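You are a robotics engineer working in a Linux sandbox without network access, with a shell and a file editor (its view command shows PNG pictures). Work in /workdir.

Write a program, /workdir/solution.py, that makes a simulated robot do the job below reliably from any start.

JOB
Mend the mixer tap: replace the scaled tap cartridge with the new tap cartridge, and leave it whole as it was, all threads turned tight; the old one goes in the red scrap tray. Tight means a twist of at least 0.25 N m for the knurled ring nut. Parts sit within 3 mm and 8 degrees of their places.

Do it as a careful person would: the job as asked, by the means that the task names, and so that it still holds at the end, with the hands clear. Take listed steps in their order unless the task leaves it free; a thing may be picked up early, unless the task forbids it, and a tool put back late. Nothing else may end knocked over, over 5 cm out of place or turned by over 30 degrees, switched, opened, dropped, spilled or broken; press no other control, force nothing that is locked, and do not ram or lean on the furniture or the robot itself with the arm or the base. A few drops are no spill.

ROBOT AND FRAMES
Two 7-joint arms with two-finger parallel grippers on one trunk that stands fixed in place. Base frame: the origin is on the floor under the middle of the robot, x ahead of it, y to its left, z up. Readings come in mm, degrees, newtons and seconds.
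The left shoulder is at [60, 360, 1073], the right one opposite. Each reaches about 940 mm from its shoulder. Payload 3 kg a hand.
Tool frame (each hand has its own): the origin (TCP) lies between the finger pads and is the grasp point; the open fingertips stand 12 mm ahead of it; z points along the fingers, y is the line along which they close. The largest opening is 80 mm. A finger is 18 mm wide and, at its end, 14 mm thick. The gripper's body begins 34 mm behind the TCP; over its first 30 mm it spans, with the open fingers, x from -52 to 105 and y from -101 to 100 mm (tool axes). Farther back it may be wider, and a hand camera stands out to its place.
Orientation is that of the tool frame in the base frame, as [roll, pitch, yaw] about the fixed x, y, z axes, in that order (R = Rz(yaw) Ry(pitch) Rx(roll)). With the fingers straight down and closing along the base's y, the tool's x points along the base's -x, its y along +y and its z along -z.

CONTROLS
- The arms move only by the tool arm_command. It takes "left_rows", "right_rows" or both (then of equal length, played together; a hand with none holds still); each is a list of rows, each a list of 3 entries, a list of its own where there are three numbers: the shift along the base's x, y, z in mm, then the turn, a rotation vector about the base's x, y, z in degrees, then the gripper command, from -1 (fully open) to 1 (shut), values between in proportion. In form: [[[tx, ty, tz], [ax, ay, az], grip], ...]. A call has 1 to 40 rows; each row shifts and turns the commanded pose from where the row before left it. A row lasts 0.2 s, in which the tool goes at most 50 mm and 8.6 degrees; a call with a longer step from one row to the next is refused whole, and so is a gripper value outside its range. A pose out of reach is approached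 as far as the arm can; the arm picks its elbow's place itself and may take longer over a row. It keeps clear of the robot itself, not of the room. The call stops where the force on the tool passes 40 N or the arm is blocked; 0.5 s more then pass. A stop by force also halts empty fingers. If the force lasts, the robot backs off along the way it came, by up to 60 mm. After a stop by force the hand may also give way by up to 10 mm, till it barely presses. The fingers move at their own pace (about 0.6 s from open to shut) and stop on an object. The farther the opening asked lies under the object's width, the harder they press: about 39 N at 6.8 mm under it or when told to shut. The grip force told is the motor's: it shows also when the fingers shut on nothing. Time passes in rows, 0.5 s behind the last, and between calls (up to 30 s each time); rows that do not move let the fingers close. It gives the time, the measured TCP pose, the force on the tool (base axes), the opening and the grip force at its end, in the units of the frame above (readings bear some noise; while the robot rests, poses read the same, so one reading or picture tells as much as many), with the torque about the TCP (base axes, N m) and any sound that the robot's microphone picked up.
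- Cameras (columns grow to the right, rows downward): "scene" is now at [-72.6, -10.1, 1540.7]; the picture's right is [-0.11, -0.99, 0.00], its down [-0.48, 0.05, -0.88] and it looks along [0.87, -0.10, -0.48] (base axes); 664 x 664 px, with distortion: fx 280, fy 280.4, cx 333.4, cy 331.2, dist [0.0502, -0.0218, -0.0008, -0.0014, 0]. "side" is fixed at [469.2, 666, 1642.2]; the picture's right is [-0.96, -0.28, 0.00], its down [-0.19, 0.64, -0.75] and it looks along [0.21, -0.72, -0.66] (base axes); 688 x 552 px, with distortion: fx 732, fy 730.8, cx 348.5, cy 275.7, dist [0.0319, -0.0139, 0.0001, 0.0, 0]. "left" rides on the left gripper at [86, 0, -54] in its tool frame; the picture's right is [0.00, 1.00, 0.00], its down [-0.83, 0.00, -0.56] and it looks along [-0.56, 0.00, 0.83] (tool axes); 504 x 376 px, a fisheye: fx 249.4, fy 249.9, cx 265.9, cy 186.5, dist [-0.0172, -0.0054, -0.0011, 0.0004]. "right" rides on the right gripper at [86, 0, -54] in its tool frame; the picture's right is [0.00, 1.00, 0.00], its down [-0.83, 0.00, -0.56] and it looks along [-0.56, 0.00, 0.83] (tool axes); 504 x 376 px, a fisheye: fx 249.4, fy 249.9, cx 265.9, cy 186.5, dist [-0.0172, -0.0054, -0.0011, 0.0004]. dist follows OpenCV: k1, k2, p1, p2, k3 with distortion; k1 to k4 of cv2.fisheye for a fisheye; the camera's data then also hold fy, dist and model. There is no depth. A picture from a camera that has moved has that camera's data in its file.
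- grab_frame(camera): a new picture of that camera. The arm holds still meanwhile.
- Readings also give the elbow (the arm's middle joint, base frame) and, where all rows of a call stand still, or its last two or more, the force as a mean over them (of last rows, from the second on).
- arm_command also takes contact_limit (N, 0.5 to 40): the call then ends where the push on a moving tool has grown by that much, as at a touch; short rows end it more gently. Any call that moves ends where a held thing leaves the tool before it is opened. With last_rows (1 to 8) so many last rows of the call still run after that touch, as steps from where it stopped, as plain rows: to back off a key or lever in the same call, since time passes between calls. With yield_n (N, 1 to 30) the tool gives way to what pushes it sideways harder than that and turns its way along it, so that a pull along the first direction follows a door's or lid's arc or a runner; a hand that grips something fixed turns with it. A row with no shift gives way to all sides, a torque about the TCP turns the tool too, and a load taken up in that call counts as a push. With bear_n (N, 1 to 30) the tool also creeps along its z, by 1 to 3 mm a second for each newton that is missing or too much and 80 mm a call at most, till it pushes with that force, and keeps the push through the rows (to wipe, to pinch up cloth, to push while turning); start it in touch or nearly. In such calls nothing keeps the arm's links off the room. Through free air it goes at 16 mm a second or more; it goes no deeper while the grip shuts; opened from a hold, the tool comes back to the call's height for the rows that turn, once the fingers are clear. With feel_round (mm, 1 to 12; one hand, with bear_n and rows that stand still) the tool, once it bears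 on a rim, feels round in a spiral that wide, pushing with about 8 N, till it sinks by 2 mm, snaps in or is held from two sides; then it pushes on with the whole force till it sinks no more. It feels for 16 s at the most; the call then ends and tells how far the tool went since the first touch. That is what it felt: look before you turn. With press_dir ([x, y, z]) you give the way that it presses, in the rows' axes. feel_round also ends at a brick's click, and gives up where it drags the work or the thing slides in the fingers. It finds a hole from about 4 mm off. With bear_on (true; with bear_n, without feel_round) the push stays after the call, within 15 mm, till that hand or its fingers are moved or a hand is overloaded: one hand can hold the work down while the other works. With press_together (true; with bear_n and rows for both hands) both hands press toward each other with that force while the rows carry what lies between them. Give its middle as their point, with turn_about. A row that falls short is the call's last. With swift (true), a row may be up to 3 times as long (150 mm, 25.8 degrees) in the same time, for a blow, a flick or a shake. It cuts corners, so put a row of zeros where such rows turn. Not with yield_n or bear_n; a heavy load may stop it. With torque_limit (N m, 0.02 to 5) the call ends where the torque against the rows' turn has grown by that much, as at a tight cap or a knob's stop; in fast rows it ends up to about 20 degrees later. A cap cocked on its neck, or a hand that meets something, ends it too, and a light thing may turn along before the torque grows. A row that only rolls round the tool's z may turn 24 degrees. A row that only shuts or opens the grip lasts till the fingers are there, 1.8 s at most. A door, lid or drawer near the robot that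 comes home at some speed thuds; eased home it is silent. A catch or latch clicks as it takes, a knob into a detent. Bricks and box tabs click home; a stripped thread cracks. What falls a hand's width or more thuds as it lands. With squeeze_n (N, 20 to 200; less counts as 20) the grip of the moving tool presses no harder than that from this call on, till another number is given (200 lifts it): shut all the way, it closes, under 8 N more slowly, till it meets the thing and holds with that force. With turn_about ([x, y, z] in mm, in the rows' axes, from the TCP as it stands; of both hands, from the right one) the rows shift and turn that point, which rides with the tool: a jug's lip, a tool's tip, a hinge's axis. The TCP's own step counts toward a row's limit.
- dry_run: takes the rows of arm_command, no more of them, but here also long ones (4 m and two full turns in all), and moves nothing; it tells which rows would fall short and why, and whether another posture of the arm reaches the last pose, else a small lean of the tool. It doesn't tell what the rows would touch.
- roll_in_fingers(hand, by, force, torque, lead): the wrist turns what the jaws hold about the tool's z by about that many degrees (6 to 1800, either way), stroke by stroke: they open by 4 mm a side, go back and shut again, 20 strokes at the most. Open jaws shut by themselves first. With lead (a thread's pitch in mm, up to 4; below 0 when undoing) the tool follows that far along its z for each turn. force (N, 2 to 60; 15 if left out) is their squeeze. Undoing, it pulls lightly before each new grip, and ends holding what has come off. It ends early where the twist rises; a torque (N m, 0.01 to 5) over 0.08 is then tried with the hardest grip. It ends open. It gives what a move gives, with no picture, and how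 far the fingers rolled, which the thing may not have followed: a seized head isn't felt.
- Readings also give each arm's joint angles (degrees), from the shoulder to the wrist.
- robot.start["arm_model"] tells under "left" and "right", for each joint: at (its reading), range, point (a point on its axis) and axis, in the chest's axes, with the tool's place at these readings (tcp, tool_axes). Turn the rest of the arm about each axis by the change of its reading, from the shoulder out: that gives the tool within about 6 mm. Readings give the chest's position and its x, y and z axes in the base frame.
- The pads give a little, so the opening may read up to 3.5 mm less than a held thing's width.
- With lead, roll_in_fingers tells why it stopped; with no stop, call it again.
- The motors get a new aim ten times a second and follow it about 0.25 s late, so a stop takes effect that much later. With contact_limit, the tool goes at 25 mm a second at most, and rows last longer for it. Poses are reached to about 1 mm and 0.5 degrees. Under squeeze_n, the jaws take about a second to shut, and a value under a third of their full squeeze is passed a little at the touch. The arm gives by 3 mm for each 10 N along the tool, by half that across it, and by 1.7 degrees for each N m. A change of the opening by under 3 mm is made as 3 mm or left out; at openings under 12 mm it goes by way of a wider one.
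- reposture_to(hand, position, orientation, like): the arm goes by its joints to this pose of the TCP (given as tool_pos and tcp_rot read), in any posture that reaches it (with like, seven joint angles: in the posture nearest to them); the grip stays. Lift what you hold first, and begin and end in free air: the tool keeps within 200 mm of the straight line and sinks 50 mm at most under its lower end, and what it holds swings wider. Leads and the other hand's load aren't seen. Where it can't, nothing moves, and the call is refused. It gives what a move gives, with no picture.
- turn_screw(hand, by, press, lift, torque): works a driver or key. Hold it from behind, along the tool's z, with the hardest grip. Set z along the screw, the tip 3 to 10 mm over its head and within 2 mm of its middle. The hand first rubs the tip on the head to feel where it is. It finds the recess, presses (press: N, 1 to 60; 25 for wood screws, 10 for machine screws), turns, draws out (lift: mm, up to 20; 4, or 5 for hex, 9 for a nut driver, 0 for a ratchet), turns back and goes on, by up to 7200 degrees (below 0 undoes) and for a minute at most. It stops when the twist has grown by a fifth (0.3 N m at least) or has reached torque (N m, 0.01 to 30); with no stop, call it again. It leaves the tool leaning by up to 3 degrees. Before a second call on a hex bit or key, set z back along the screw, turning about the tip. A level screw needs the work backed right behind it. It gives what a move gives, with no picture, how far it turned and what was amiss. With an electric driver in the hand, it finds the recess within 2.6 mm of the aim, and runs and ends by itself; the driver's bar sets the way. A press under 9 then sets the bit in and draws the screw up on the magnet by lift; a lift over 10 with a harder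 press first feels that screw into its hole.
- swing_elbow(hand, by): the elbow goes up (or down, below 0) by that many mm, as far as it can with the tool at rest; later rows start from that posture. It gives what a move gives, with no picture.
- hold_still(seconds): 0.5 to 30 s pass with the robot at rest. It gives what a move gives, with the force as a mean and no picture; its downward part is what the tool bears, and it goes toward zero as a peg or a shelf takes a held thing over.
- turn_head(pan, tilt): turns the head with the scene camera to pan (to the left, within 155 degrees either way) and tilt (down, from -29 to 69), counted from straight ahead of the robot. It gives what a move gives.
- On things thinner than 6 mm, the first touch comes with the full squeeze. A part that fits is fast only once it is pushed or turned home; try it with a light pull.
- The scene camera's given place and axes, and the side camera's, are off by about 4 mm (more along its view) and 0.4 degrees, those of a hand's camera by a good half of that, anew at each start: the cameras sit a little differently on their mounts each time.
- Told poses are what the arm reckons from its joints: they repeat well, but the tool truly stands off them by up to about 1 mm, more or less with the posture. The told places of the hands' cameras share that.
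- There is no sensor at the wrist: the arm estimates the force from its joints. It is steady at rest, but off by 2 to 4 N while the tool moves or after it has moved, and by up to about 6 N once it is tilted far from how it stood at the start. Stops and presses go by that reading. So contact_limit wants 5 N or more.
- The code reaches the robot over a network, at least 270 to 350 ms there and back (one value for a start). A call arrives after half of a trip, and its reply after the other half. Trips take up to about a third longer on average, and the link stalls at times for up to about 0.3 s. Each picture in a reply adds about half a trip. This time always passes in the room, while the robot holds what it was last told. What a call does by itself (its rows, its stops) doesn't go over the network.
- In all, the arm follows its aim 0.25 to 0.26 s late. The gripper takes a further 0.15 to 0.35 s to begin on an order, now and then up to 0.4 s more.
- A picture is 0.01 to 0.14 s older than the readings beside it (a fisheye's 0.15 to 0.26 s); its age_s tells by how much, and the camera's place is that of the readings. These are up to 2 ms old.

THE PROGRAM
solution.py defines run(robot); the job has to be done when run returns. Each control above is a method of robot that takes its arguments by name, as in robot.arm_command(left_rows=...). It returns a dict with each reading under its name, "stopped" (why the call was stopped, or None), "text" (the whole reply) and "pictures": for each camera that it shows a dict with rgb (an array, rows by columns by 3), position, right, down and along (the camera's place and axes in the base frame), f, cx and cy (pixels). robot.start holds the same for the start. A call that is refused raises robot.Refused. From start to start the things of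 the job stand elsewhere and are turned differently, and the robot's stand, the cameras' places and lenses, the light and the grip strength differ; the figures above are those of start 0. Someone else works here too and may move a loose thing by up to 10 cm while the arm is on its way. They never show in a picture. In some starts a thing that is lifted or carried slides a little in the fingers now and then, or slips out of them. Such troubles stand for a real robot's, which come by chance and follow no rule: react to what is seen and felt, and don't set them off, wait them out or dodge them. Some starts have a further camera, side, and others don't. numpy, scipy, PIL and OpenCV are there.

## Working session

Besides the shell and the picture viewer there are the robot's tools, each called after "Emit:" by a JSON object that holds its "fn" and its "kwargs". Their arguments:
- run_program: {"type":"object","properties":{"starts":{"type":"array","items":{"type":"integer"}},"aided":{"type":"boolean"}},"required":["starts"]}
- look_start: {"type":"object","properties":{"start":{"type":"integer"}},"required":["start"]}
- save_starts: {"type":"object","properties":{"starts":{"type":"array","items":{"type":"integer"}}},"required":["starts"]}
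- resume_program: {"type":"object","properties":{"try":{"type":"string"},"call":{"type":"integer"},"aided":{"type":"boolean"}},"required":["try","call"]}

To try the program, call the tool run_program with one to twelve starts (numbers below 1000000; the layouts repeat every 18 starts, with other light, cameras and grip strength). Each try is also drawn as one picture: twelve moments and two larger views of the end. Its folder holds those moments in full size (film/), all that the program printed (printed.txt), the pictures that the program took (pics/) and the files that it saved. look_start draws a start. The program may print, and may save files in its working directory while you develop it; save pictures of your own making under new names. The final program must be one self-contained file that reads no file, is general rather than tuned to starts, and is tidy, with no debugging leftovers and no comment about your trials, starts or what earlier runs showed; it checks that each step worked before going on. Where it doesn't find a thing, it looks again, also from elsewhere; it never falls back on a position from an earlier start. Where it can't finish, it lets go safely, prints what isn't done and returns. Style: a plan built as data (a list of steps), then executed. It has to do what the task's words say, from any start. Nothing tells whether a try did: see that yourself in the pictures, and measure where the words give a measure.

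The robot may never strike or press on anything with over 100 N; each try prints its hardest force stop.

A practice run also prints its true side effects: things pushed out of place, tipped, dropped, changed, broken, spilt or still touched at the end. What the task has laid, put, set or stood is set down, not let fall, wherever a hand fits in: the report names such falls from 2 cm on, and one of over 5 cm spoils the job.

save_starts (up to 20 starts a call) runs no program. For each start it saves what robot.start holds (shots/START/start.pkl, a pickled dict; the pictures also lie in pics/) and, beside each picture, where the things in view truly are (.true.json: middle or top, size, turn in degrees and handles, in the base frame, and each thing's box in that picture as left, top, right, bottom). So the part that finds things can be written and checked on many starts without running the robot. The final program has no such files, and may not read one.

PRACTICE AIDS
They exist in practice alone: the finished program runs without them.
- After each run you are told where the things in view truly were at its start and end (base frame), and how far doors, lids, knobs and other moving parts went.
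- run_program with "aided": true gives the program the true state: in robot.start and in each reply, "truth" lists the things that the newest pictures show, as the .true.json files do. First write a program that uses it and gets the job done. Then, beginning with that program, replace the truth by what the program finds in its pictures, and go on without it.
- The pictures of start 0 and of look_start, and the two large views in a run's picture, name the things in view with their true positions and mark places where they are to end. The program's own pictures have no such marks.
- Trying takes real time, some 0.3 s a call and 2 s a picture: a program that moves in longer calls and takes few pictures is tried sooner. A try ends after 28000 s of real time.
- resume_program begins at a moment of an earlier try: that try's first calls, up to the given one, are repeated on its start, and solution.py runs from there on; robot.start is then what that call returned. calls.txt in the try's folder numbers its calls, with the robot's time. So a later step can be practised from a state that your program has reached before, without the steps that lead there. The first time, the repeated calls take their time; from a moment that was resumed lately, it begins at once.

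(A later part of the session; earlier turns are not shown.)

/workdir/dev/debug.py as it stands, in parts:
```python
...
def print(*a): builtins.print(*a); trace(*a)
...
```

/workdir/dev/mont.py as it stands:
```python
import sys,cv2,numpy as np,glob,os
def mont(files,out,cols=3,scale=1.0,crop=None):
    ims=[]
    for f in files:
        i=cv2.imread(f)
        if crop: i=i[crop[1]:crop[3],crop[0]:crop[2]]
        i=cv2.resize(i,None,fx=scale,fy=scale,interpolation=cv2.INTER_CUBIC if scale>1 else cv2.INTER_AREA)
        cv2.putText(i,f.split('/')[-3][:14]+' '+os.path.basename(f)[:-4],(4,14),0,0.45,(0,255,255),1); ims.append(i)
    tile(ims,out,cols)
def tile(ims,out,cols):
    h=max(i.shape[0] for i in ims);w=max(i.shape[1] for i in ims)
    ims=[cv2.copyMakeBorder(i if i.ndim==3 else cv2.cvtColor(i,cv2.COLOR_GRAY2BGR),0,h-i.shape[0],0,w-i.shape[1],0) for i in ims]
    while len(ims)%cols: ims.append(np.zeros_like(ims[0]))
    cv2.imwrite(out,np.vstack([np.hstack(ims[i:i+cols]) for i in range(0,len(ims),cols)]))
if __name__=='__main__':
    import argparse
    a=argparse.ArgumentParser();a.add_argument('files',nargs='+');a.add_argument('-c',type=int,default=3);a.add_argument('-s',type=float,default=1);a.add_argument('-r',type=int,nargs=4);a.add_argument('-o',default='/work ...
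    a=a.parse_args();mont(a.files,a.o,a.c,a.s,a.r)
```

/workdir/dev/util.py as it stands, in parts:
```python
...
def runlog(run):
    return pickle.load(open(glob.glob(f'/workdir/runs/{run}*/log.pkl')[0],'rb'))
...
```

```bash
cd /workdir/dev; cat src/50_planning.py src/60_handling.py
```

```text
# ---------------------------------------------------------------------------------------------
# Choosing poses and routes
# ---------------------------------------------------------------------------------------------

APPROACH = 45.0         # the straight stretch to and from a grip
HEADROOM = 440.0        # how high the wrist may be over the worktop, under what hangs there
YAWS = np.arange(-180, 180, 15)


def effort(arm, poses, relief, points):
    """What each pose costs an arm; infinite if it is out of reach or the points would hit something."""
    costs = np.full(len(poses), np.inf)
    free = np.flatnonzero(relief.lack(poses, points) < -1)
    if len(free):
        joints, reached, knuckles = arm.chain.solve(poses[free])
        forearm = np.linspace(knuckles[:, 3], knuckles[:, 5], 6)
        below = relief.at(forearm[..., None, :] + rotate(turn(z=YAWS[::3]), np.array([60, 0, 0])))
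        clear = (below.max(-1) + 65 < forearm[..., 2]).all(0) & (forearm[-1, :, 2] < relief.level + HEADROOM)
        costs[free] = np.where(reached & clear, arm.chain.strain(joints), np.inf)
    return costs


def tilt_cost(tilts):
    return np.abs(tilts) / 10 + (tilts / 13) ** 2


def route(arm, goal, scene):
    """Poses that lead to a goal: straight up, across above everything, and straight down."""
    start = arm.pose
    tilts = [swing(-UP, pose[:3, 2]) for pose in (start, goal)]
    yaws = [heading((turn(*-tilt) @ pose @ DOWN)[:3, 0]) for tilt, pose in zip(tilts, (start, goal))]
    bearing = wrap(np.diff(heading(origin(np.array([start, goal])) - arm.chain.shoulder))[0])
    wanted = bearing - arm.chain.roll_sign * (arm.chain.solve(goal[None])[0][0, 6] - arm.joints[6])
    yaws[1] = yaws[0] + wanted + wrap(yaws[1] - yaws[0] - wanted)
    pace = 25 if arm.load else 40
    count = int(max(norm(origin(goal - start)[:2]) / pace,
                    np.hypot(yaws[1] - yaws[0], norm(tilts[1] - tilts[0])) / 8)) + 2
    poses = (shift(*np.linspace(origin(start) * [1, 1, 0], origin(goal) * [1, 1, 0], count).T)
             @ turn(*np.linspace(*tilts, count).T) @ turn(z=np.linspace(*yaws, count)) @ DOWN)
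    ends = np.array([start[2, 3], goal[2, 3]])
    heights = np.maximum(scene.relief(margin=22, floor=55).lack(poses, arm.skin) + 25, ends.min())
    heights[[0, -1]] = np.maximum(heights[[0, -1]], ends)
    apart = np.abs(np.subtract.outer(np.arange(count), np.arange(count)))
    poses = shift(z=(heights - 1.2 * pace * apart).max(1)) @ poses
    return [poses[0], *poses, poses[-1], goal], pace


def viewpoint(arm, scene, point, size, ranges, earlier=None):
    """The cost of the best pose for looking at something of a size, unlike an earlier eye, and the pose."""
    ranges, tilts, yaws = grid(ranges, [-30, 0, 30], YAWS)
    poses = shift(*point) @ turn(z=yaws) @ DOWN @ turn(y=tilts) @ shift(z=-ranges)
    rays = place(poses, arm.camera)[:, 0] - point
    way = point + np.linspace(0.15, 1, 16)[:, None, None] * rays
    gaps = np.min([body.distance(way).min(0) for body in scene.bodies() if norm(body.middle - point) > 25], 0)
    costs = (effort(arm, poses, scene.relief(margin=15, floor=60), arm.skin + 15 * UP) + 4 * ranges / size
             + np.abs(tilts) / 4 + 30 * ramp(gaps, 18, -5) + norm(turn_between(arm.pose, poses)) / 60
             + scene.whims(len(poses)))
    if earlier is not None:
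        costs += 30 * ramp(angle_between(rays, earlier - point), 48, 0)
    return costs.min(), poses[costs.argmin()]


@dataclass
class Grip:
    """A way for an arm to hold a part: the hand's pose in the part's frame."""
    arm: Arm
    grasp: np.ndarray
    width: float
    opening: float
    cost: float


def usual_grasps(part):
    """The grasps with which a part goes onto the tap, their widths and how awkward they are."""
    offsets = YAWS[np.abs(YAWS) <= part.leeway]
    return (part.usual_grasp(offsets), np.full(len(offsets), part.holds[0][1]),
            np.abs(offsets) / (5 if part.keyed else 30))


def all_grasps(part):
    """Grasps across and along a part's axis as it lies, their widths and how awkward they are."""
    up = part.pose[2, :3]
    spins = part.spin + YAWS if abs(up[2]) > 0.9 else heading(up) + YAWS
    (height, width), spins_and_leans = np.transpose(part.holds), (spins, np.arange(-180, 180, 7.5))
    hold, spin, lean = grid(range(len(height)), *spins_and_leans)
    across = shift(z=height[hold]) @ turn(z=spin) @ DOWN @ turn(y=lean)
    spin, lean = grid(spins, [-90, 90])
    along = shift(z=part.length / 2) @ turn(z=spin) @ turn(x=lean) @ shift(z=-part.wall)
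    grasps = np.concatenate([across, along])
    widths = np.concatenate([width[hold], np.full(len(along), part.length)])
    hands = part.pose @ grasps
    tilt, slant = angle_between(hands[:, :3, 2], -UP), np.abs(90 - angle_between(hands[:, :3, 1], UP))
    costs = tilt_cost(tilt) + 0.5 * slant + np.concatenate([4 * hold, np.full(len(along), 25)])
    keep = np.flatnonzero((tilt < 76) & (slant < 35))
    x, y, z = np.moveaxis(place(invert(grasps[keep]), part.shape.skin[::2]), -1, 0)
    in_the_way = (z < -31) | ((np.abs(x) < 11) & (np.abs(y) > widths[keep, None] / 2 + 1) & (z < FINGERTIP + 1))
    keep = keep[~in_the_way.any(1)]
    return grasps[keep], widths[keep], costs[keep]


def grips(arm, scene, part, grasps, widths, costs):
    """Those of the grasps that an arm can take, the best first."""
    relief, costs, found = scene.relief(margin=2, without=part), costs + scene.whims(len(costs)), []
    for width in set(widths):
        left = np.flatnonzero(widths == width)
        for price, gap in ((0, 26), (6, 16), (20, 8)):
            opening = min(80, width + gap)
            hands, skin = part.pose @ grasps[left], hand_points(opening)
            totals = price + costs[left] + effort(arm, hands, relief, skin)
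            free = np.isfinite(totals)
            totals[free] += effort(arm, hands[free] @ shift(z=-APPROACH), relief, skin)
            free = np.isfinite(totals)
            found += [Grip(arm, grasps[index], width, opening, total)
                      for index, total in zip(left[free], totals[free])]
            left = left[~free]
    return sorted(found, key=lambda grip: grip.cost)


def free_spots(scene, part, arm):
    """Places on bare wood where an arm can easily get at a part, and what each costs."""
    places = Chart.places(scene.level, every=9).reshape(-1, 3)
    room = Chart.depth_in(scene.relief(0, without=part).values < scene.level + 1).at(places)
    inland = scene.inland.at(places)
    keep = (room > part.shape.radius + 25) & (inland > 70) & (Chart(blur(scene.wood, 8)).at(places) > 0.4)
    places, room, inland = places[keep], room[keep], inland[keep]
    costs = (0.08 * norm(places - origin(scene.tap)) + 15 * ramp(room - part.shape.radius, 60, 25)
             + 25 * ramp(inland, 190, 70) + scene.whims(len(places)))
    for thing in scene.bodies(part, states=(GLIMPSED,))[2:]:
        costs += 10 * ramp(thing.distance(places), 150, 80)
    joints, reached, _ = arm.chain.solve(shift(*places.T) @ shift(z=100) @ DOWN)
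    joints[:, 6] = 0
    costs += np.where(reached, arm.chain.strain(joints), np.inf)
    best = np.argsort(costs)[:np.isfinite(costs).sum()]
    best = best[np.unique(np.round(places[best] / 54), axis=0, return_index=True)[1]]
    return places[best], costs[best]


@dataclass
class Move:
    """A grip, and the hand's pose for setting the part down from it."""
    grip: Grip
    pose: np.ndarray
    stance: int
    cost: float


def plan_move(scene, part, options, spots, spot_costs, stance_costs):
    """The best way to set a part down on one of the spots, with one of the grips; None if there is none."""
    if not options or not len(spots):
        return None
    tilts = np.arange(-45, 76, 7.5)
    hands = DOWN @ turn(y=-tilts)
    choices = []
    for grip in options[:400]:
        parts = hands @ invert(grip.grasp)
        stances = part.stance(parts)
        heights = -place(parts, part.shape.skin[::3])[..., 2].min(-1)
        drops = np.maximum(2 - place(hands, hand_points(grip.opening)[::3])[..., 2].min(-1) - heights, 0)
        askew = np.where(stances == UPRIGHT, angle_between(parts[:, :3, 2], UP), 0)
        costs = grip.cost + np.array(stance_costs)[stances] + tilt_cost(tilts) + 0.6 * askew + 3 * drops
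        choices += [(costs[index], grip, shift(z=heights[index] + drops[index]) @ hands[index], stances[index])
                    for index in np.flatnonzero((drops < 8) & np.isfinite(costs))]
    choices.sort(key=lambda choice: choice[0])
    relief, best, tried = scene.relief(margin=8, without=part), None, set()
    spot, yaws = grid(range(len(spots)), YAWS)
    for cost, grip, hand, stance in choices:
        if best and cost + spot_costs.min() >= best.cost or len(tried) >= 24:
            break
        kind = (grip.arm, *np.round(hand[2, [0, 3]] * [50, 0.1]))
        if kind in tried:
            continue
        tried.add(kind)
        middle = place(hand @ invert(grip.grasp), part.shape.middle)[0] * [1, 1, 0]
        poses = shift(*spots[spot].T) @ turn(z=yaws) @ shift(*-middle) @ hand
        skin = hand_points(grip.opening)[::3]
        load = place(invert(grip.grasp), part.shape.skin[::9])
        costs = cost + spot_costs[spot] + effort(grip.arm, shift(z=1.5) @ poses, relief, np.vstack([skin, load]))
        costs += norm(turn_between(part.pose @ grip.grasp, poses)) / 30
        if costs.min() < (best.cost if best else np.inf):
            best = Move(grip, poses[costs.argmin()], stance, costs.min())
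    return best


# ---------------------------------------------------------------------------------------------
# Finding, picking up and setting down
# ---------------------------------------------------------------------------------------------

SEEN, SURE = 0.25, 0.45         # qualities of a fit that is worth a closer look, and of one to go by


def difference(thing, pose):
    """By how many mm and degrees a pose differs from a thing's, as far as it shows."""
    turned = norm(turn_between(thing.pose, pose)) if thing.keyed else angle_between(thing.pose[:3, 2], pose[:3, 2])
    return norm(Body(thing.shape, pose).middle - thing.middle), turned


class Handler:
    """Both arms at the worktop. One of them works at a time; the main one is nearest to the tap."""

    def __init__(self, robot):
        readings = dict(robot.start)
        self.arms = [Arm(robot, side, readings) for side in ("left", "right")]
        self.main = self.arms[0]
        self.scene = Scene()

    def go(self, arm, goal):
        arm.follow(*route(arm, goal, self.scene))
        arm.raise_elbow()
        arm.settle(goal, tolerance=4)

    def retire(self, arm):
        if not arm.retired:
            self.go(arm, arm.rest)

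    def travel(self, arm, goal):
        for other in self.arms:
            if other is not arm:
                self.retire(other)
        self.go(arm, goal)

    def look_from(self, arm, pose):
        arm.jaws(80, now=False)
        self.travel(arm, pose)
        return arm.view()

    def look_at(self, point, size, ranges, earlier=None):
        """A view of a point by whichever arm is better placed; None if neither can."""
        choices = []
        for arm in self.arms:
            cost, pose = viewpoint(arm, self.scene, point, size, ranges, earlier)
            choices.append((cost + 10 * arm.retired + 10 * (arm is not self.main), arm, pose))
        cost, arm, pose = min(choices, key=lambda choice: choice[0])
        return self.look_from(arm, pose) if np.isfinite(cost) else None

    def inspect(self, thing, point, follow_up=True):
        """Looks closely, from two sides, at a point; returns whether a thing was found there."""
        scene, size, views = self.scene, thing.shape.radius, []
        for _ in range(2):
            ranges = max(75, 1.4 * size) * np.array([1, 1.3, 1.7, 2.3, 3])
            views.append(self.look_at(point, size, ranges, views[0].eye if views else None))
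            if not views[-1]:
                return False
        (fit, *_), evidences = scene.sightings(thing, views, 2, also=[point])
        if fit.quality > SURE and norm(fit.body.middle[:2] - point[:2]) > 60 and follow_up:
            return self.inspect(thing, fit.body.middle, follow_up=False)
        if isinstance(thing, Part) and fit.quality < 0.85:
            others = [scene.match(thing, fit.body.middle if fit.quality > SEEN else point, evidences, True)]
            if norm((point - origin(scene.tap))[:2]) < 70:
                others.append(scene.match_on_tap(thing, evidences))
            fit = max([fit, *others], key=lambda other: other.score * (1.12 if other is fit else 1))
        if fit.quality < SURE:
            return False
        thing.pose, thing.state = fit.body.pose, LOOSE
        if isinstance(thing, Part) and np.less(difference(thing, scene.seat(thing)), (8, 8)).all():
            thing.pose, thing.state = scene.seat(thing), ON_TAP
        return True

    def locate(self, thing):
        """Finds out just where a thing is, searching the worktop if need be."""
        if thing.state not in (LOST, GLIMPSED) or thing.state == GLIMPSED and self.inspect(thing, thing.middle):
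            return
        scene, thing.state, view, looked = self.scene, LOST, None, []
        for point in scene.lookouts(thing.middle):
            view = self.look_at(point, 200, [170, 215], view and view.eye)
            for fit in scene.sightings(thing, [view], 3)[0] if view else ():
                middle = fit.body.middle
                if fit.quality > SEEN and all(norm(middle - other) > 25 for other in looked):
                    if self.inspect(thing, middle):
                        return
                    looked.append(middle)
        if not self.inspect(thing, origin(scene.tap) + 140 * UP):
            raise GiveUp(f"the {thing.name} is nowhere to be seen")

    def confirm(self, arm, thing):
        """Makes sure that a thing still lies where it is thought to."""
        evidences = [self.scene.evidence(arm.view(), thing)]
        spins = (0, 90, 180, 270) if thing.keyed and isinstance(thing, Part) and thing.rolls else (0,)
        fit = max((refine(Body(thing.shape, thing.pose @ turn(z=spin)), evidences,
                          freedom(thing, thing.pose, 4, 8), (2.5, 1.2, 0.6), stiffness=0.5) for spin in spins),
                  key=lambda fit: fit.score)
        shifted, turned = difference(thing, fit.body.pose)
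        if fit.quality < 0.8 * SURE:
            thing.state = GLIMPSED
        elif shifted > 2 or turned > 2:
            thing.pose = fit.body.pose
        if thing.state == GLIMPSED or shifted > 10 or turned > 20:
            raise Setback(f"the {thing.name} is not where it was")

    def check_hold(self, arm):
        """Looks whether the load has slid or turned in the jaws."""
        part = arm.load
        evidences = [self.scene.evidence(arm.view(), part)]
        fit = max((refine(Body(part.shape, shift(z=-sag) @ part.pose), evidences,
                          [1.2, 0.3, 4, 0, 6, 0, 4 * part.keyed], axes=arm.pose, stiffness=2) for sag in (0, 6, 12)),
                  key=lambda fit: fit.score)
        x, _, z = origin(invert(arm.pose) @ fit.body.pose @ arm.grasp)
        change = turn_between(EYE, invert(part.pose) @ fit.body.pose)
        if abs(x) > 2.8 or abs(z) > 3.5 or norm(change[:2]) > 4:
            part.pose = fit.body.pose
        elif part.keyed:
            part.pose = part.pose @ turn(z=change[2])
        arm.grasp = invert(part.pose) @ arm.pose

    def pick(self, part, grip):
        arm = grip.arm
        arm.jaws(grip.opening, now=False)
        self.travel(arm, part.pose @ grip.grasp @ shift(z=-APPROACH))
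        if part.state != ON_TAP:
            self.confirm(arm, part)
        self.seize(part, grip)
        arm.hold(part, grip.grasp)
        if not self.lift(arm):
            raise Setback(f"the {part.name} is stuck")

    def seize(self, part, grip):
        """Goes the last stretch to a part and shuts the jaws on it."""
        arm, goal = grip.arm, part.pose @ grip.grasp
        arm.settle(goal @ shift(z=-APPROACH), tolerance=1.5)
        if not arm.creep(goal, limit=8):
            arm.settle(goal)
            arm.jaws(0)
            if abs(arm.opening + 1 - grip.width) < 3:
                return
        if part.state != ON_TAP:
            part.state = GLIMPSED
        raise Setback(f"the jaws did not get hold of the {part.name}")

    def lift(self, arm, limit=40):
        """Draws the load slowly off the tap; lets go of it if it is fast there."""
        part = arm.load
        if self.scene.on_axis(part, 30) and arm.follow([shift(z=24) @ arm.pose], 2, contact_limit=limit):
            arm.release(GLIMPSED)
        return part.state == HELD

    def back_off(self, arm):
        arm.follow([arm.pose @ shift(z=-APPROACH)], 15)

    def carry(self, part, move, into=None):
        """Takes a part, unless it is held already, and sets it down, perhaps into another thing."""
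        arm = move.grip.arm
        if part.state != HELD:
            self.pick(part, move.grip)
        self.travel(arm, shift(z=30) @ move.pose)
        if into:
            self.confirm(arm, into)
        arm.follow([shift(z=-1.5) @ move.pose], 3, contact_limit=6)
        if arm.pose[2, 3] > move.pose[2, 3] + 16:
            raise Setback(f"something is in the way of the {part.name}")
        arm.release(LOOSE, move.grip.opening - arm.opening)
        self.back_off(arm)
        if angle_between(part.pose[:3, 2], UP) > 4:
            part.state = GLIMPSED
            return
        part.pose = moved_to(turn(*swing(part.pose[:3, 2], UP)) @ part.pose, origin(part.pose))
        part.pose[2, 3] = self.scene.supports(part).at(origin(part.pose))
        self.confirm(arm, part)

    def options(self, part):
        """All the grips that may move a part: the one it is held in, if it is."""
        for arm in self.arms:
            if arm.load is part:
                return [Grip(arm, arm.grasp, arm.width, min(arm.width + 18, 80), 0)]
        grasps, widths, costs = all_grasps(part)
        return sorted((grip for arm in self.arms
                       for grip in grips(arm, self.scene, part, grasps, widths, costs + 10 * (arm is not self.main))),
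                      key=lambda grip: grip.cost)

    def rearrange(self, part, arm):
        """Moves a part to a free spot within an arm's reach, and as far toward upright as one grip allows."""
        move = plan_move(self.scene, part, self.options(part), *free_spots(self.scene, part, arm),
                         stance_costs=(0, 100, 200, 300))
        if move:
            return self.carry(part, move)
        if part.state != HELD:
            part.state = GLIMPSED
        raise Setback(f"there is no way to move the {part.name}")

    def recover(self):
        """Frees the hands after a setback."""
        for arm in self.arms:
            if arm.load and self.lift(arm):
                self.check_hold(arm)
            elif arm.pose[2, 3] < self.scene.level + 190:
                if arm.grip == 1 and arm.opening > 4:
                    arm.jaws(arm.opening + 14)
                self.back_off(arm)
        for part in self.scene.things.values():
            if part.state == LOST and isinstance(part, Part) and self.scene.on_axis(part, 60):
                part.pose, part.state = shift(z=part.mouth) @ self.scene.seat(part), GLIMPSED
```

```bash
cd /workdir/dev; cat src/70_job.py debug.py sub.py sb.sh; cat util.py; ls /workdir; ls /workdir/*/ | head -60
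```

```text
# ---------------------------------------------------------------------------------------------
# The job
# ---------------------------------------------------------------------------------------------

TIGHT = 0.45            # N m of measured twist; the job asks for 0.25, and the reading is rough
SEATED = 1.6            # how far above its seat a part may stand


class Job(Handler):
    """The steps of the job. Each goes by where its part is, so it can be begun afresh at any point."""

    def survey(self):
        """Finds the tap, the worktop's outline and what else stands on it."""
        scene, views = self.scene, [arm.first_view for arm in self.arms]
        other_looks = itertools.product((-60, 120), self.arms)
        fit = find_tap(views)
        while not fit or fit.quality < SEEN:
            angle, arm = next(other_looks, (0, None))
            if not arm:
                raise GiveUp("the tap is nowhere to be seen")
            arm.roll(np.clip(angle, arm.room_to_roll(-1), arm.room_to_roll(1)))
            views.append(arm.view())
            fit = find_tap(views[-1:])
        for name in ("lever", "dome", "ring nut", "scaled cartridge"):
            scene.things[name].state = ON_TAP
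        scene.move_tap(fit.body.pose)
        self.main = min(self.arms, key=lambda arm: norm(arm.chain.shoulder - origin(scene.tap)))
        for view in views:
            scene.chart(view)
        self.glimpse(views)

    def glimpse(self, views):
        """Looks in some views for the things that have not been seen yet."""
        for thing in self.scene.things.values():
            if thing.state == LOST:
                fits, _ = self.scene.sightings(thing, views, 2)
                if fits and fits[0].quality > SEEN:
                    thing.pose, thing.state = fits[0].body.pose, GLIMPSED

    def measure(self, lever):
        """Gets the tap's height by touch, then its place and the camera's error from close views."""
        scene, arm = self.scene, self.main
        view = self.look_from(arm, self.over_tap(lever, 215))
        fit = refine(Body(WHOLE_TAP, scene.tap), [Evidence(view, beyond=0.3)], [5, 5, 5, 0, 0, 2, 0], (4, 1.5))
        scene.move_tap(fit.body.pose)
        scene.move_tap(shift(z=self.gauge(lever, force=6, doubt=15)) @ scene.tap)
        views = [self.look_from(arm, self.over_tap(lever, 215, offset)) for offset in (0, 90, 150)]
        bodies = [Body(SLAB, scene.tap), Body(TAP, scene.tap), scene.things["dome"], lever]
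        arm.correction, tap = calibrate([Evidence(view) for view in views], bodies)
        if rate(Body(WHOLE_TAP, tap), [Evidence(view, beyond=0.3) for view in views], 1.5).quality < SEEN:
            raise Setback("the tap does not look as it should")
        scene.move_tap(tap)
        scene.learn_speckle(views)
        self.glimpse(views)

    def over_tap(self, part, height, offset=0.0):
        """The main hand's easiest pose on the tap's axis, near a yaw counted from a part's usual one."""
        poses = self.scene.tap @ shift(z=height) @ turn(z=part.spin + offset + YAWS) @ DOWN
        costs = effort(self.main, poses, self.scene.relief(margin=2), hand_points(0) - 60 * UP) + np.abs(YAWS) / 3
        if not np.isfinite(costs.min()):
            raise GiveUp("the tap is out of reach")
        return poses[costs.argmin()]

    def gauge(self, part, force, doubt=4.0):
        """Presses the fingertips on top of a part on the tap; returns how far it stands above its seat."""
        arm, (height, opening) = self.main, part.crown
        touch = self.over_tap(part, part.seat + height + FINGERTIP)
        above = shift(z=doubt + 14) @ touch
        self.travel(arm, above)
        arm.jaws(opening)
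        arm.follow([shift(z=-doubt) @ touch], 3, contact_limit=6)
        arm.bear(min(force, 30))
        if force > 30:
            arm.follow([shift(z=-16) @ arm.pose], 1, contact_limit=force)
        excess = arm.pose[2, 3] - touch[2, 3]
        arm.follow([shift(z=APPROACH) @ touch], 20)
        return excess

    def usual_grip(self, part):
        """The main arm's best grip for taking a part to or from the tap; None if it has none."""
        return next(iter(grips(self.main, self.scene, part, *usual_grasps(part))), None)

    def grip_on_tap(self, part):
        grip = self.usual_grip(part)
        if not grip:
            raise GiveUp(f"the {part.name} cannot be reached")
        return grip

    def take_off(self, part):
        """Takes a part off the tap and leaves it standing on the worktop, ready to go back."""
        for _ in range(8):
            self.locate(part)
            if part.state == ON_TAP and part.name == "ring nut":
                self.unscrew(part)
            elif part.state == ON_TAP:
                self.pick(part, self.grip_on_tap(part))
            elif part.state == LOOSE and not self.scene.on_axis(part, 40) and self.usual_grip(part):
                return
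            self.rearrange(part, self.main)
        raise Setback(f"the {part.name} would not stand")

    def regrip(self, nut, way):
        """Takes a grip on the nut from which the wrist can roll far: clockwise for way 1."""
        arm = self.main
        height, width = nut.holds[0]
        middle = origin(self.scene.tap) + (nut.seat + NUT_TRAVEL + height) * UP
        if norm(origin(arm.pose) - middle) > 8:
            arm.jaws(width + 14, now=False)
            self.travel(arm, self.over_tap(nut, nut.seat + NUT_TRAVEL + height + APPROACH))
            if arm.creep(moved_to(arm.pose, middle), limit=8):
                raise Setback("the jaws do not get round the ring nut")
        else:
            arm.jaws(width + 14)
        arm.roll(arm.room_to_roll(-way), rise=2 * way)
        arm.settle(moved_to(turn(*swing(arm.pose[:3, 2], -UP)) @ arm.pose, middle))
        arm.jaws(0)
        if abs(arm.opening - width) > 3:
            nut.state = GLIMPSED
            raise Setback("the jaws did not get hold of the ring nut")

    def unscrew(self, nut):
        """Turns the nut under a light pull until it rises freely."""
        arm = self.main
        for _ in range(14):
            self.regrip(nut, -1)
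            height = arm.pose[2, 3]
            arm.roll(arm.room_to_roll(-1), rise=4)
            if arm.pose[2, 3] > height + 2.7:
                nut.pose = arm.pose @ invert(nut.usual_grasp())
                arm.hold(nut, nut.usual_grasp())
                if self.lift(arm, limit=12):
                    return
                nut.pose, nut.state = self.scene.seat(nut), ON_TAP
        raise Setback("the ring nut does not come off")

    def scrap(self, part):
        """Puts a part into the tray, by way of the other arm if that is too far."""
        scene, tray = self.scene, self.scene.things["tray"]
        for _ in range(6):
            self.locate(part)
            if part.state == LOOSE and tray.state == LOOSE and self.lies_in(part, tray):
                return
            if part.state == HELD and tray.state != LOOSE:
                self.rearrange(part, self.main)
            self.locate(tray)
            x, y = grid([-15, 0, 15], [-25, 0, 25])
            move = plan_move(scene, part, self.options(part), place(tray.pose, np.stack([x, y, 0 * x + 4], -1)),
                             np.hypot(x, y) / 4, stance_costs=(0, 20, 20, 60))
            if move:
                self.carry(part, move, into=tray)
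            else:
                self.rearrange(part, min(self.arms, key=lambda arm: norm(arm.chain.shoulder - tray.middle)))
        raise Setback(f"the {part.name} would not go into the tray")

    @staticmethod
    def lies_in(part, tray):
        return (np.abs(place(invert(tray.pose), part.middle)[0]) < [42, 57, 44]).all()

    def fetch(self, part):
        """Gets a part into the main hand, in the grip with which it goes onto the tap."""
        for _ in range(8):
            self.locate(part)
            grip = self.usual_grip(part) if part.state == LOOSE else None
            if grip:
                self.pick(part, grip)
            if part.state == ON_TAP or self.main.load is part and self.well_held(part):
                return
            self.rearrange(part, self.main)
        raise Setback(f"the {part.name} would not stand")

    def well_held(self, part):
        grasp = self.main.grasp
        return angle_between(grasp[:3, 2], -UP) < 10 and norm(origin(grasp - part.usual_grasp())[:2]) < 7

    def offer(self, part):
        """Lowers the held part onto the tap, feels it into its guide and lets go of it there."""
        arm, seat = self.main, self.scene.seat(part)
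        spins = turn(z=[0] if part.keyed else YAWS)
        hands = seat @ spins @ arm.grasp
        costs = effort(arm, shift(z=60) @ hands, self.scene.relief(2), hand_points(arm.opening))
        seat = seat @ spins[np.argmin(costs + norm(turn_between(arm.pose, hands)) / 30)]
        self.travel(arm, shift(z=max(part.mouth + 18, TAP_TOP - part.seat + 10)) @ seat @ arm.grasp)
        self.check_hold(arm)
        if not self.well_held(part):
            raise Setback(f"the {part.name} has turned in the jaws")
        arm.settle(shift(z=part.mouth + 8) @ seat @ arm.grasp)
        arm.follow([seat @ arm.grasp], 3, contact_limit=7)
        feel, turns = dict(feel_round=3), [dict(yaws=[yaw / 4] * 4 + [0] * 3) for yaw in (5, -10, 14, -18)]
        for search in [{}, feel, *(turns + [feel] if part.keyed else [])]:
            arm.bear(10, **search)
            if part.pose[2, 3] - seat[2, 3] < part.mouth / 2:
                if part.name != "ring nut":
                    arm.bear(22)
                arm.release(ON_TAP)
                part.pose = seat
                return
        if self.lift(arm):
            self.rearrange(part, arm)
        raise Setback(f"the {part.name} does not go on")

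    def screw_down(self, nut):
        """Turns the nut under a light push until it is tight."""
        arm, slack = self.main, []
        for _ in range(12):
            self.regrip(nut, 1)
            slack.append(arm.twist)
            while arm.room_to_roll(1) > 25 and arm.roll(arm.room_to_roll(1), 12, -2, torque_limit=TIGHT):
                twists = []
                while len(twists) < 8 and max(twists, default=0) < TIGHT:
                    arm.roll(3)
                    twists.append(arm.twist - np.mean(slack))
                if max(twists) >= TIGHT:
                    arm.jaws(arm.opening + 14)
                    return
        raise Setback("the ring nut does not get tight")

    def fit(self, part):
        """Puts a part onto the tap and makes it fast; takes it off again if it does not sit right."""
        self.fetch(part)
        if part.state == HELD:
            self.offer(part)
        if part.name == "ring nut":
            self.screw_down(part)
        self.back_off(self.main)
        for force in (6,) if part.name == "ring nut" else (25, 30, 40):
            if abs(self.gauge(part, force)) < SEATED:
                return
        self.take_off(part)
        raise Setback(f"the {part.name} did not sit right")

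    def withdraw(self):
        for arm in self.arms:
            self.retire(arm)

    def let_go(self):
        """Sets down whatever is held and clears the hands."""
        self.recover()
        for arm in self.arms:
            if arm.load:
                self.rearrange(arm.load, arm)
        self.withdraw()

    def insist(self, action, *things):
        """Carries out an action, beginning it afresh after each setback."""
        for self.scene.setbacks in range(12):
            try:
                if self.scene.setbacks:
                    self.recover()
                return action(self, *things)
            except (Setback, self.main.robot.Refused) as setback:
                print(f"  setback: {setback}")
        raise GiveUp("there were too many setbacks")


PLAN = [
    ("find the tap and the things around it", Job.survey),
    ("measure where the tap stands", Job.measure, "lever"),
    ("pull off the lever", Job.take_off, "lever"),
    ("pull off the dome", Job.take_off, "dome"),
    ("unscrew the ring nut", Job.take_off, "ring nut"),
    ("put the scaled cartridge into the tray", Job.scrap, "scaled cartridge"),
    ("seat the new cartridge", Job.fit, "new cartridge"),
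    ("screw the ring nut tight", Job.fit, "ring nut"),
    ("push the dome on", Job.fit, "dome"),
    ("push the lever on", Job.fit, "lever"),
    ("clear the hands", Job.withdraw),
]


def run(robot):
    job = Job(robot)
    for index, (what, action, *names) in enumerate(PLAN):
        print(what)
        try:
            job.insist(action, *(job.scene.things[name] for name in names))
        except GiveUp as reason:
            print(f"Stopping, as {reason}. Not done: " + "; ".join(step[0] for step in PLAN[index:]) + ".")
            with contextlib.suppress(GiveUp):
                job.insist(Job.let_go)
            return
    print("The tap is mended.")


# ======================= DEV ONLY =======================
import time, pickle, traceback
np.set_printoptions(precision=1, suppress=True, linewidth=200)
NM = {'lever': 'tap lever', 'dome': 'tap dome', 'ring nut': 'knurled ring nut', 'scaled cartridge': 'scaled tap cartridge', 'new cartridge': 'new tap cartridge', 'tray': 'tray', 'leaflet': 'tap leaflet'}
TRUTH = {}; VIEWS = []; DEPTH = [0]; LOG = []
import builtins
TRACE = open('trace.txt', 'w')
def trace(*a): builtins.print(*a, file=TRACE, flush=True)
def print(*a): builtins.print(*a); trace(*a)
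class Spy:
    def __init__(s, robot): s.r = robot; s.start = robot.start; s.Refused = robot.Refused; s.n = 0; s.t = 0; s.hook = None
    def __getattr__(s, name):
        def call(**k):
            if s.hook: k = s.hook(name, k) or k
            o = getattr(s.r, name)(**k); s.n += 1; s.t = o.get('t', s.t)
            LOG.append((name, k, o))
            if name == 'grab_frame':
                for t in o.get('truth', []): TRUTH[t['name']] = (s.n, t)
            if name in ('swing_elbow', 'reposture_to'): trace('  ' * DEPTH[0] + f'#{s.n} t{s.t:.0f}', name, k, o[k['hand'] + '_tool_pos'], o[k['hand'] + '_joint angles'], o['text'].split('\n')[0][:100])
            if name == 'arm_command':
                h = 'left' if 'left_rows' in k else 'right'; rows = k[h + '_rows']
                ex = [l[:150] for l in o['text'].split('\n') if l and not l.startswith(('left_', 'right_', 't:', 'chest', 'head', 'left joints', 'right joints', 'stops so far', 'stopped in'))]
                r = Rotation.from_euler('xyz', o[h + '_tcp_rot'], True).as_matrix() @ DOWN[:3, :3]
                trace('  ' * DEPTH[0] + f"#{s.n} t{s.t:.0f} {h[0]} n{len(rows)}", {a: b for a, b in k.items() if 'rows' not in a} or '', o[h + '_tool_pos'], 'yaw %.1f tilt %.1f' % (heading(r[:, 0]), angle_between(r[:, 2], UP)), 'F', o[h + '_force'], 'Tz', o[h + '_ft_torque'][2], 'w', o[h + '_opening'], ('STOP ' + o['stopped'].split(': ', 1)[-1][:40]) if o['stopped'] else '', ex or '')
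            return o
        return call
def say(*a): trace('  ' * DEPTH[0] + ' '.join(str(x) for x in a))
def versus(thing, pose=None):
    b = Body(thing.shape, thing.pose if pose is None else pose)
    s = f"{thing.name} {b.middle} tilt {angle_between(b.pose[:3, 2], UP):.0f} yaw {wrap(heading(b.pose[:3, 0]) - 180):.1f}"
    if NM[thing.name] in TRUTH:
        n, t = TRUTH[NM[thing.name]]; s += f" | TRUE#{n} {t.get('centre')} tilt {t.get('tilt')} yaw {t.get('yaw')}"
    return s
def traced(cls, name):
    f = getattr(cls, name)
    def g(self, *a, **k):
        th = [x for x in a if isinstance(x, Thing)] or [x.load for x in a if isinstance(x, Arm) and x.load]
        say('>', name, *[t.name + ':' + t.state for t in th]); DEPTH[0] += 1
        try: r = f(self, *a, **k)
        finally: DEPTH[0] -= 1
        if name in ('inspect', 'confirm', 'check_hold', 'gauge'): say('<', name, r, *[versus(t) for t in th], *[t.state for t in th])
        return r
    setattr(cls, name, g)
for _n in 'inspect locate confirm check_hold pick carry rearrange recover gauge unscrew offer screw_down fetch take_off'.split(): traced(Job, _n)
_best_fit = best_fit
def best_fit(thing, batches, evidences, step, leaning):
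    f = _best_fit(thing, batches, evidences, step, leaning); say('  fit', 'lean' if leaning else 'flat', 'q %.2f s %.0f' % (f.quality, f.score), versus(thing, f.body.pose)); return f
_refine = refine
def refine(body, evidences, spread, *a, **k):
    f = _refine(body, evidences, spread, *a, **k)
    if k.get('stiffness'): say('  refine q %.2f s %.0f' % (f.quality, f.score), f.body.middle - body.middle, turn_between(body.pose, f.body.pose))
    return f
_plan_move = plan_move
def plan_move(scene, part, options, spots, *a, **k):
    t = time.time(); m = _plan_move(scene, part, options, spots, *a, **k)
    say('  plan_move', len(options), 'grips', len(spots), 'spots %.1fs' % (time.time() - t), m and (m.grip.arm.side, 'w', float(m.grip.width), 'grasp', origin(m.grip.grasp), 'picktilt %.0f' % angle_between((part.pose @ m.grip.grasp)[:3, 2], -UP), origin(m.pose), 'tilt %.0f' % angle_between(m.pose[:3, 2], -UP), 'stance', int(m.stance), 'cost %.0f' % m.cost)); return m
_calibrate = calibrate
def calibrate(ev, bodies):
    c, T = _calibrate(ev, bodies); say('calib', origin(c), turn_between(EYE, c), 'tap', origin(T), '%.2f' % heading(T[:3, 0]), TRUTH.get('tap dome', (0, {}))[1].get('centre')); return c, T
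CASES = []; JOB = []; SPY = []
_view = Arm.view
def _numbered(self, reply=None):
    v = _view(self, reply); v.n = 0 if reply else SPY[0].n; v.side = self.side; v.corr = self.correction; return v
Arm.view = _numbered
_evidence = Scene.evidence
def _case(self, view, thing, wary=False):
    import sys
    f = sys._getframe(1); names = []
    while f: names.append(f.f_code.co_name); f = f.f_back
    kind = next((n for n in names if n in ('confirm', 'check_hold', 'inspect', 'locate', 'glimpse')), '?')
    CASES.append(dict(kind=kind, thing=thing.name, n=view.n, side=view.side, corr=invert(view.told) @ view.pose, tap=self.tap, things={k: (t.pose.copy(), t.state) for k, t in self.things.items()}))
    JOB[:] = [self]
    return _evidence(self, view, thing, wary)
Scene.evidence = _case
_run = run
def run(robot):
    spy = Spy(robot); SPY[:] = [spy]
    if 'chaos' in globals(): chaos(spy)
    try: _run(spy)
    except Exception: traceback.print_exc(); print(traceback.format_exc())
    finally: pickle.dump(dict(start=robot.start, log=LOG, cases=CASES, charts=JOB and (np.float16(JOB[0].wood), np.float16(JOB[0].inland.values), JOB[0].speckle)), open('log.pkl', 'wb'))
def sub(p,*pairs):
    p=p if p.endswith('.py') else __import__('glob').glob(f'src/{p}*.py')[0]
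    s=open(p).read()
    for a,b in pairs:
        assert a in s,(p,a)
        s=s.replace(a,b)
    open(p,'w').write(s)
#!/bin/bash
# sb.sh run before after [max]: context of setbacks
grep -m${4:-3} -B$2 -A$3 "setback" /workdir/runs/$1*/trace.txt | sed -E 's/^ +//; s/np\.float64//g; s/array//g' | cut -c1-${W:-175}
import pickle,glob,json,os,sys,time
from core import *
from mont import tile
np.set_printoptions(precision=2,suppress=True,linewidth=170)
def poseof(p,R):
    T=np.eye(4);T[:3,:3]=R;T[:3,3]=p;return T
def data(run):
    return pickle.load(open(glob.glob(f'/workdir/runs/{run}*/data.pkl')[0],'rb'))
def draw(view,bodies,centre=None,half=60,scale=4,occ=None,gamma=.8,plain=False):
    h,w=view.rgb.shape[:2]
    if centre is None: l,t,r,b=0,0,w,h
    else:
        u,v=view.project(np.asarray(centre,float)); l,t=int(u)-half,int(v)-half; r,b=l+2*half,t+2*half
    M=np.array([[scale,0,-l*scale+(scale-1)/2],[0,scale,-t*scale+(scale-1)/2]],float)
    im=cv2.warpAffine(np.clip(255*(view.rgb[...,::-1]/255)**gamma,0,255).astype(np.uint8),M,(int((r-l)*scale),int((b-t)*scale)),flags=cv2.INTER_CUBIC)
    if plain: return im
    for B in bodies:
        p,_=B.shape.edges(place(invert(B.pose),view.eye)[0]); p=place(B.pose,p)
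        ok=np.ones(len(p),bool)
        for O in (bodies if occ is None else occ): ok&=~O.hides(p,view.eye)
        if not ok.any(): continue
        u,v=view.project(p[ok])
        for x,y in zip(u,v): cv2.circle(im,(int(round((x*M[0,0]+M[0,2])*8)),int(round((y*M[1,1]+M[1,2])*8))),8 if scale>1.5 else 4,(0,255,0),-1,cv2.LINE_AA,3)
    return im
def viewof(e,corr=EYE): return View(e['pic'],Body(hand_shape(round(e['w'])),poseof(e['p'],e['R'])),corr)
def tr(e,n): return next((t for t in e['truth'] if t['name']==n),None)
def heat(a,lim=3):
    a=np.clip(a/lim,-1,1); return np.uint8(np.dstack([np.maximum(-a,0)*.6,np.maximum(a,0),np.maximum(a,0)])*255)
RUNS=['016_start1','016_start3','016_start4','016_start5','016_start6','016_start7']
class Fake:
    def __init__(s,n): s.start=pickle.load(open(f'/workdir/shots/{n}/start.pkl','rb'))
def shot_truth(n):
    out={}
    for f in glob.glob(f'/workdir/shots/{n}/pics/*.true.json'):
        for t in json.load(open(f))['things']: out[t['name']]=t
    return out
SHOTS=sorted(int(x) for x in os.listdir('/workdir/shots') if x.isdigit())
def pose_of(o,side):
    p=shift(*o[side+'_tool_pos']); p[:3,:3]=Rotation.from_euler('xyz',o[side+'_tcp_rot'],True).as_matrix(); return p
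def runlog(run):
    return pickle.load(open(glob.glob(f'/workdir/runs/{run}*/log.pkl')[0],'rb'))
def logview(d,n,corr=EYE):
    r=dict(d['start'])
    for name,k,o in d['log'][:n-1]:
        if name!='grab_frame': r.update(o)
    name,k,o=d['log'][n-1]; side=k['camera']
    v=View(o['pictures'][side],Body(hand_shape(round(r[side+'_opening'])),pose_of(r,side)),corr); v.truth={t['name']:t for t in o.get('truth',[])}; v.side=side
    return v
dev
m.png
m1.png
m2.png
m_scene0.png
m_scene1.png
m_side.png
pics
runs
shots
solution.py
start0
t_list.py
v1.png
v17.png
v2.png
/workdir/dev/:
build.sh
calib.pkl
calib0.py
calib2.pkl
cam.py
core.py
debug.py
e1.py
e10.py
e11.py
e12.py
e13.py
e14.py
e2.py
e3.py
e4.py
e5.py
e6.py
e7.py
e8.py
e9.py
lib.py
m.png
mont.py
pr.sh
sb.sh
src
sub.py
t1.py
t10.py
t11.py
t12.py
t13.py
t14.py
t15.py
t16.py
t17.py
t18.py
t19.py
t2.py
t3.py
t4.py
t5.py
t6.py
t7.py
t8.py
t9.py
util.py
vplane.py

/workdir/pics/:

/workdir/runs/:
003_start0
004_start0
005_start0
006_start0
007_start10
008_start10
```

```bash
cd /workdir/dev; ls /workdir/runs/ | tail -12; ls /workdir/runs/021_start2 /workdir/runs/021_start2/film; python3 - <<'E'
from util import *
d=runlog('021_start2')
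for i,(n,k,o) in enumerate(d['log']):
    if n=='arm_command' and o['stopped'] and 'blocked' in o['stopped']:
        print(i+1,o['stopped']); print([l for l in o['text'].split('\n') if not l.startswith(('right_','chest','head'))][:14]); print(o['left_joint angles'],o['left_elbow'])
        break
for i,(n,k,o) in enumerate(d['log']):
    if n=='arm_command' and o['stopped'] and 'blocked' in o['stopped']:
        print(i+1,o['t'],o['left_tool_pos'],o['left_tcp_rot'],o['left_elbow'],o['left_force'],o['left_joint angles'])
E
```

```text
017_start3
018_start0
018_start10
019_start0
019_start10
020_start0
021_start10
021_start11
021_start16
021_start17
021_start2
021_start5
/workdir/runs/021_start2:
calls.txt
film
film.png
log.pkl
pics
printed.txt
solution.py
trace.txt

/workdir/runs/021_start2/film:
00_0s.png
01_31s.png
02_54s.png
03_84s.png
04_112s.png
05_144s.png
06_169s.png
07_217s.png
08_279s.png
09_346s.png
10_407s.png
11_504s.png
20 stopped in row 24 (left hand): the arm was blocked; the commanded pose is now the measured one
['t: 63.1', 'left_tool_pos: [349.3, 784.3, 1131.9]', 'left_tcp_rot: [-179.4, -0.2, 134.8]', 'left_force: [2.7, 0.5, -2.2]', 'left_ft_torque: [0.07, 0.37, 0.0]', 'left_opening: 42.5', 'left_finger_force: 39.1', 'left_joint angles: [-11.1, -10.7, -41.8, 118.3, -7.8, 70.5, -94.8]', 'left_elbow: [50.8, 413.9, 1395.0]', "left joints allow a turn about the tool's z of: [150.0, -210.0]", 'the left wrist leant on something, up to 31 N', 'stops so far: 1', 'stopped in row 24 (left hand): the arm was blocked; the commanded pose is now the measured one']
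[-11.1, -10.7, -41.8, 118.3, -7.8, 70.5, -94.8] [50.8, 413.9, 1395.0]
20 63.1 [349.3, 784.3, 1131.9] [-179.4, -0.2, 134.8] [50.8, 413.9, 1395.0] [2.7, 0.5, -2.2] [-11.1, -10.7, -41.8, 118.3, -7.8, 70.5, -94.8]
22 65.7 [347.9, 783.7, 1131.6] [-178.8, -0.2, 134.8] [53.1, 414.9, 1394.9] [1.8, 0.6, -1.3] [-11.1, -10.4, -41.8, 118.0, -7.7, 71.2, -95.0]
24 68.0 [346.6, 782.3, 1131.4] [-178.4, -0.2, 134.8] [51.9, 415.1, 1395.1] [1.9, -1.0, -2.1] [-11.1, -10.5, -41.8, 118.0, -7.8, 71.7, -95.0]
35 98.7 [384.5, 805.5, 1131.1] [-179.8, -0.2, -179.9] [101.0, 423.0, 1390.9] [1.5, -1.0, -1.2] [-22.0, -1.6, -31.6, 111.2, -1.0, 70.5, -53.1]
37 101.3 [384.5, 807.1, 1131.3] [-179.8, -0.3, 179.6] [102.0, 424.1, 1391.1] [1.7, -1.3, -1.0] [-22.1, -1.4, -31.6, 110.9, -0.9, 70.6, -53.8]
39 103.9 [385.1, 812.3, 1130.8] [-179.5, -0.6, 178.4] [107.9, 427.2, 1389.0] [1.1, 0.6, -1.6] [-22.3, -0.1, -31.9, 109.5, -0.3, 71.3, -55.7]
```

Emit:
{"fn": "look_start", "kwargs": {"start": 2}}

```text
t: 0.0
left_tool_pos: [350.5, 416.6, 1302.4]
left_tcp_rot: [-180.0, 0.0, -180.0]
left_force: [0.0, 0.0, -0.1]
left_ft_torque: [-0.04, 0.0, -0.01]
left_opening: 79.9
left_finger_force: 0.1
left_joint angles: [4.2, -43.8, -8.5, 122.7, -6.0, 100.7, -3.1]
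left_elbow: [-98.9, 384.2, 1357.9]
right_tool_pos: [483.8, 40.3, 1261.9]
right_tcp_rot: [-180.0, 0.0, 180.0]
right_force: [0.0, 0.0, 0.0]
right_ft_torque: [0.0, 0.0, 0.0]
right_opening: 79.9
right_finger_force: 0.0
right_joint angles: [38.3, 5.5, 5.5, 83.5, -0.5, 91.0, 43.8]
right_elbow: [142.8, -283.9, 1379.9]
chest position: [-0.0, -0.1, 1073.0]
chest axes: [[1.0, 0.0002, 0.0], [-0.0002, 1.0, 0.0], [0.0, 0.0, 1.0]]
head pan, tilt: [32.7, 37.9]
pictures: runs/022_start2/pics/000_scene.png, runs/022_start2/pics/000_right.png, runs/022_start2/pics/000_left.png, runs/022_start2/pics/000_side.png
```

```bash
cd /workdir/dev; rm -f m.png; python3 - <<'E'
import cv2,numpy as np
from mont import tile
a=[cv2.imread(f'/workdir/runs/022_start2/pics/000_{c}.png') for c in ('scene','side')]
b=cv2.imread('/workdir/runs/021_start2/film/02_54s.png'); print(b.shape)
h=664
r=[cv2.resize(x,(int(x.shape[1]*h/x.shape[0]),h)) for x in a+[b]]
cv2.imwrite('m.png',np.hstack(r))
E
```

```text
(400, 640, 3)
```

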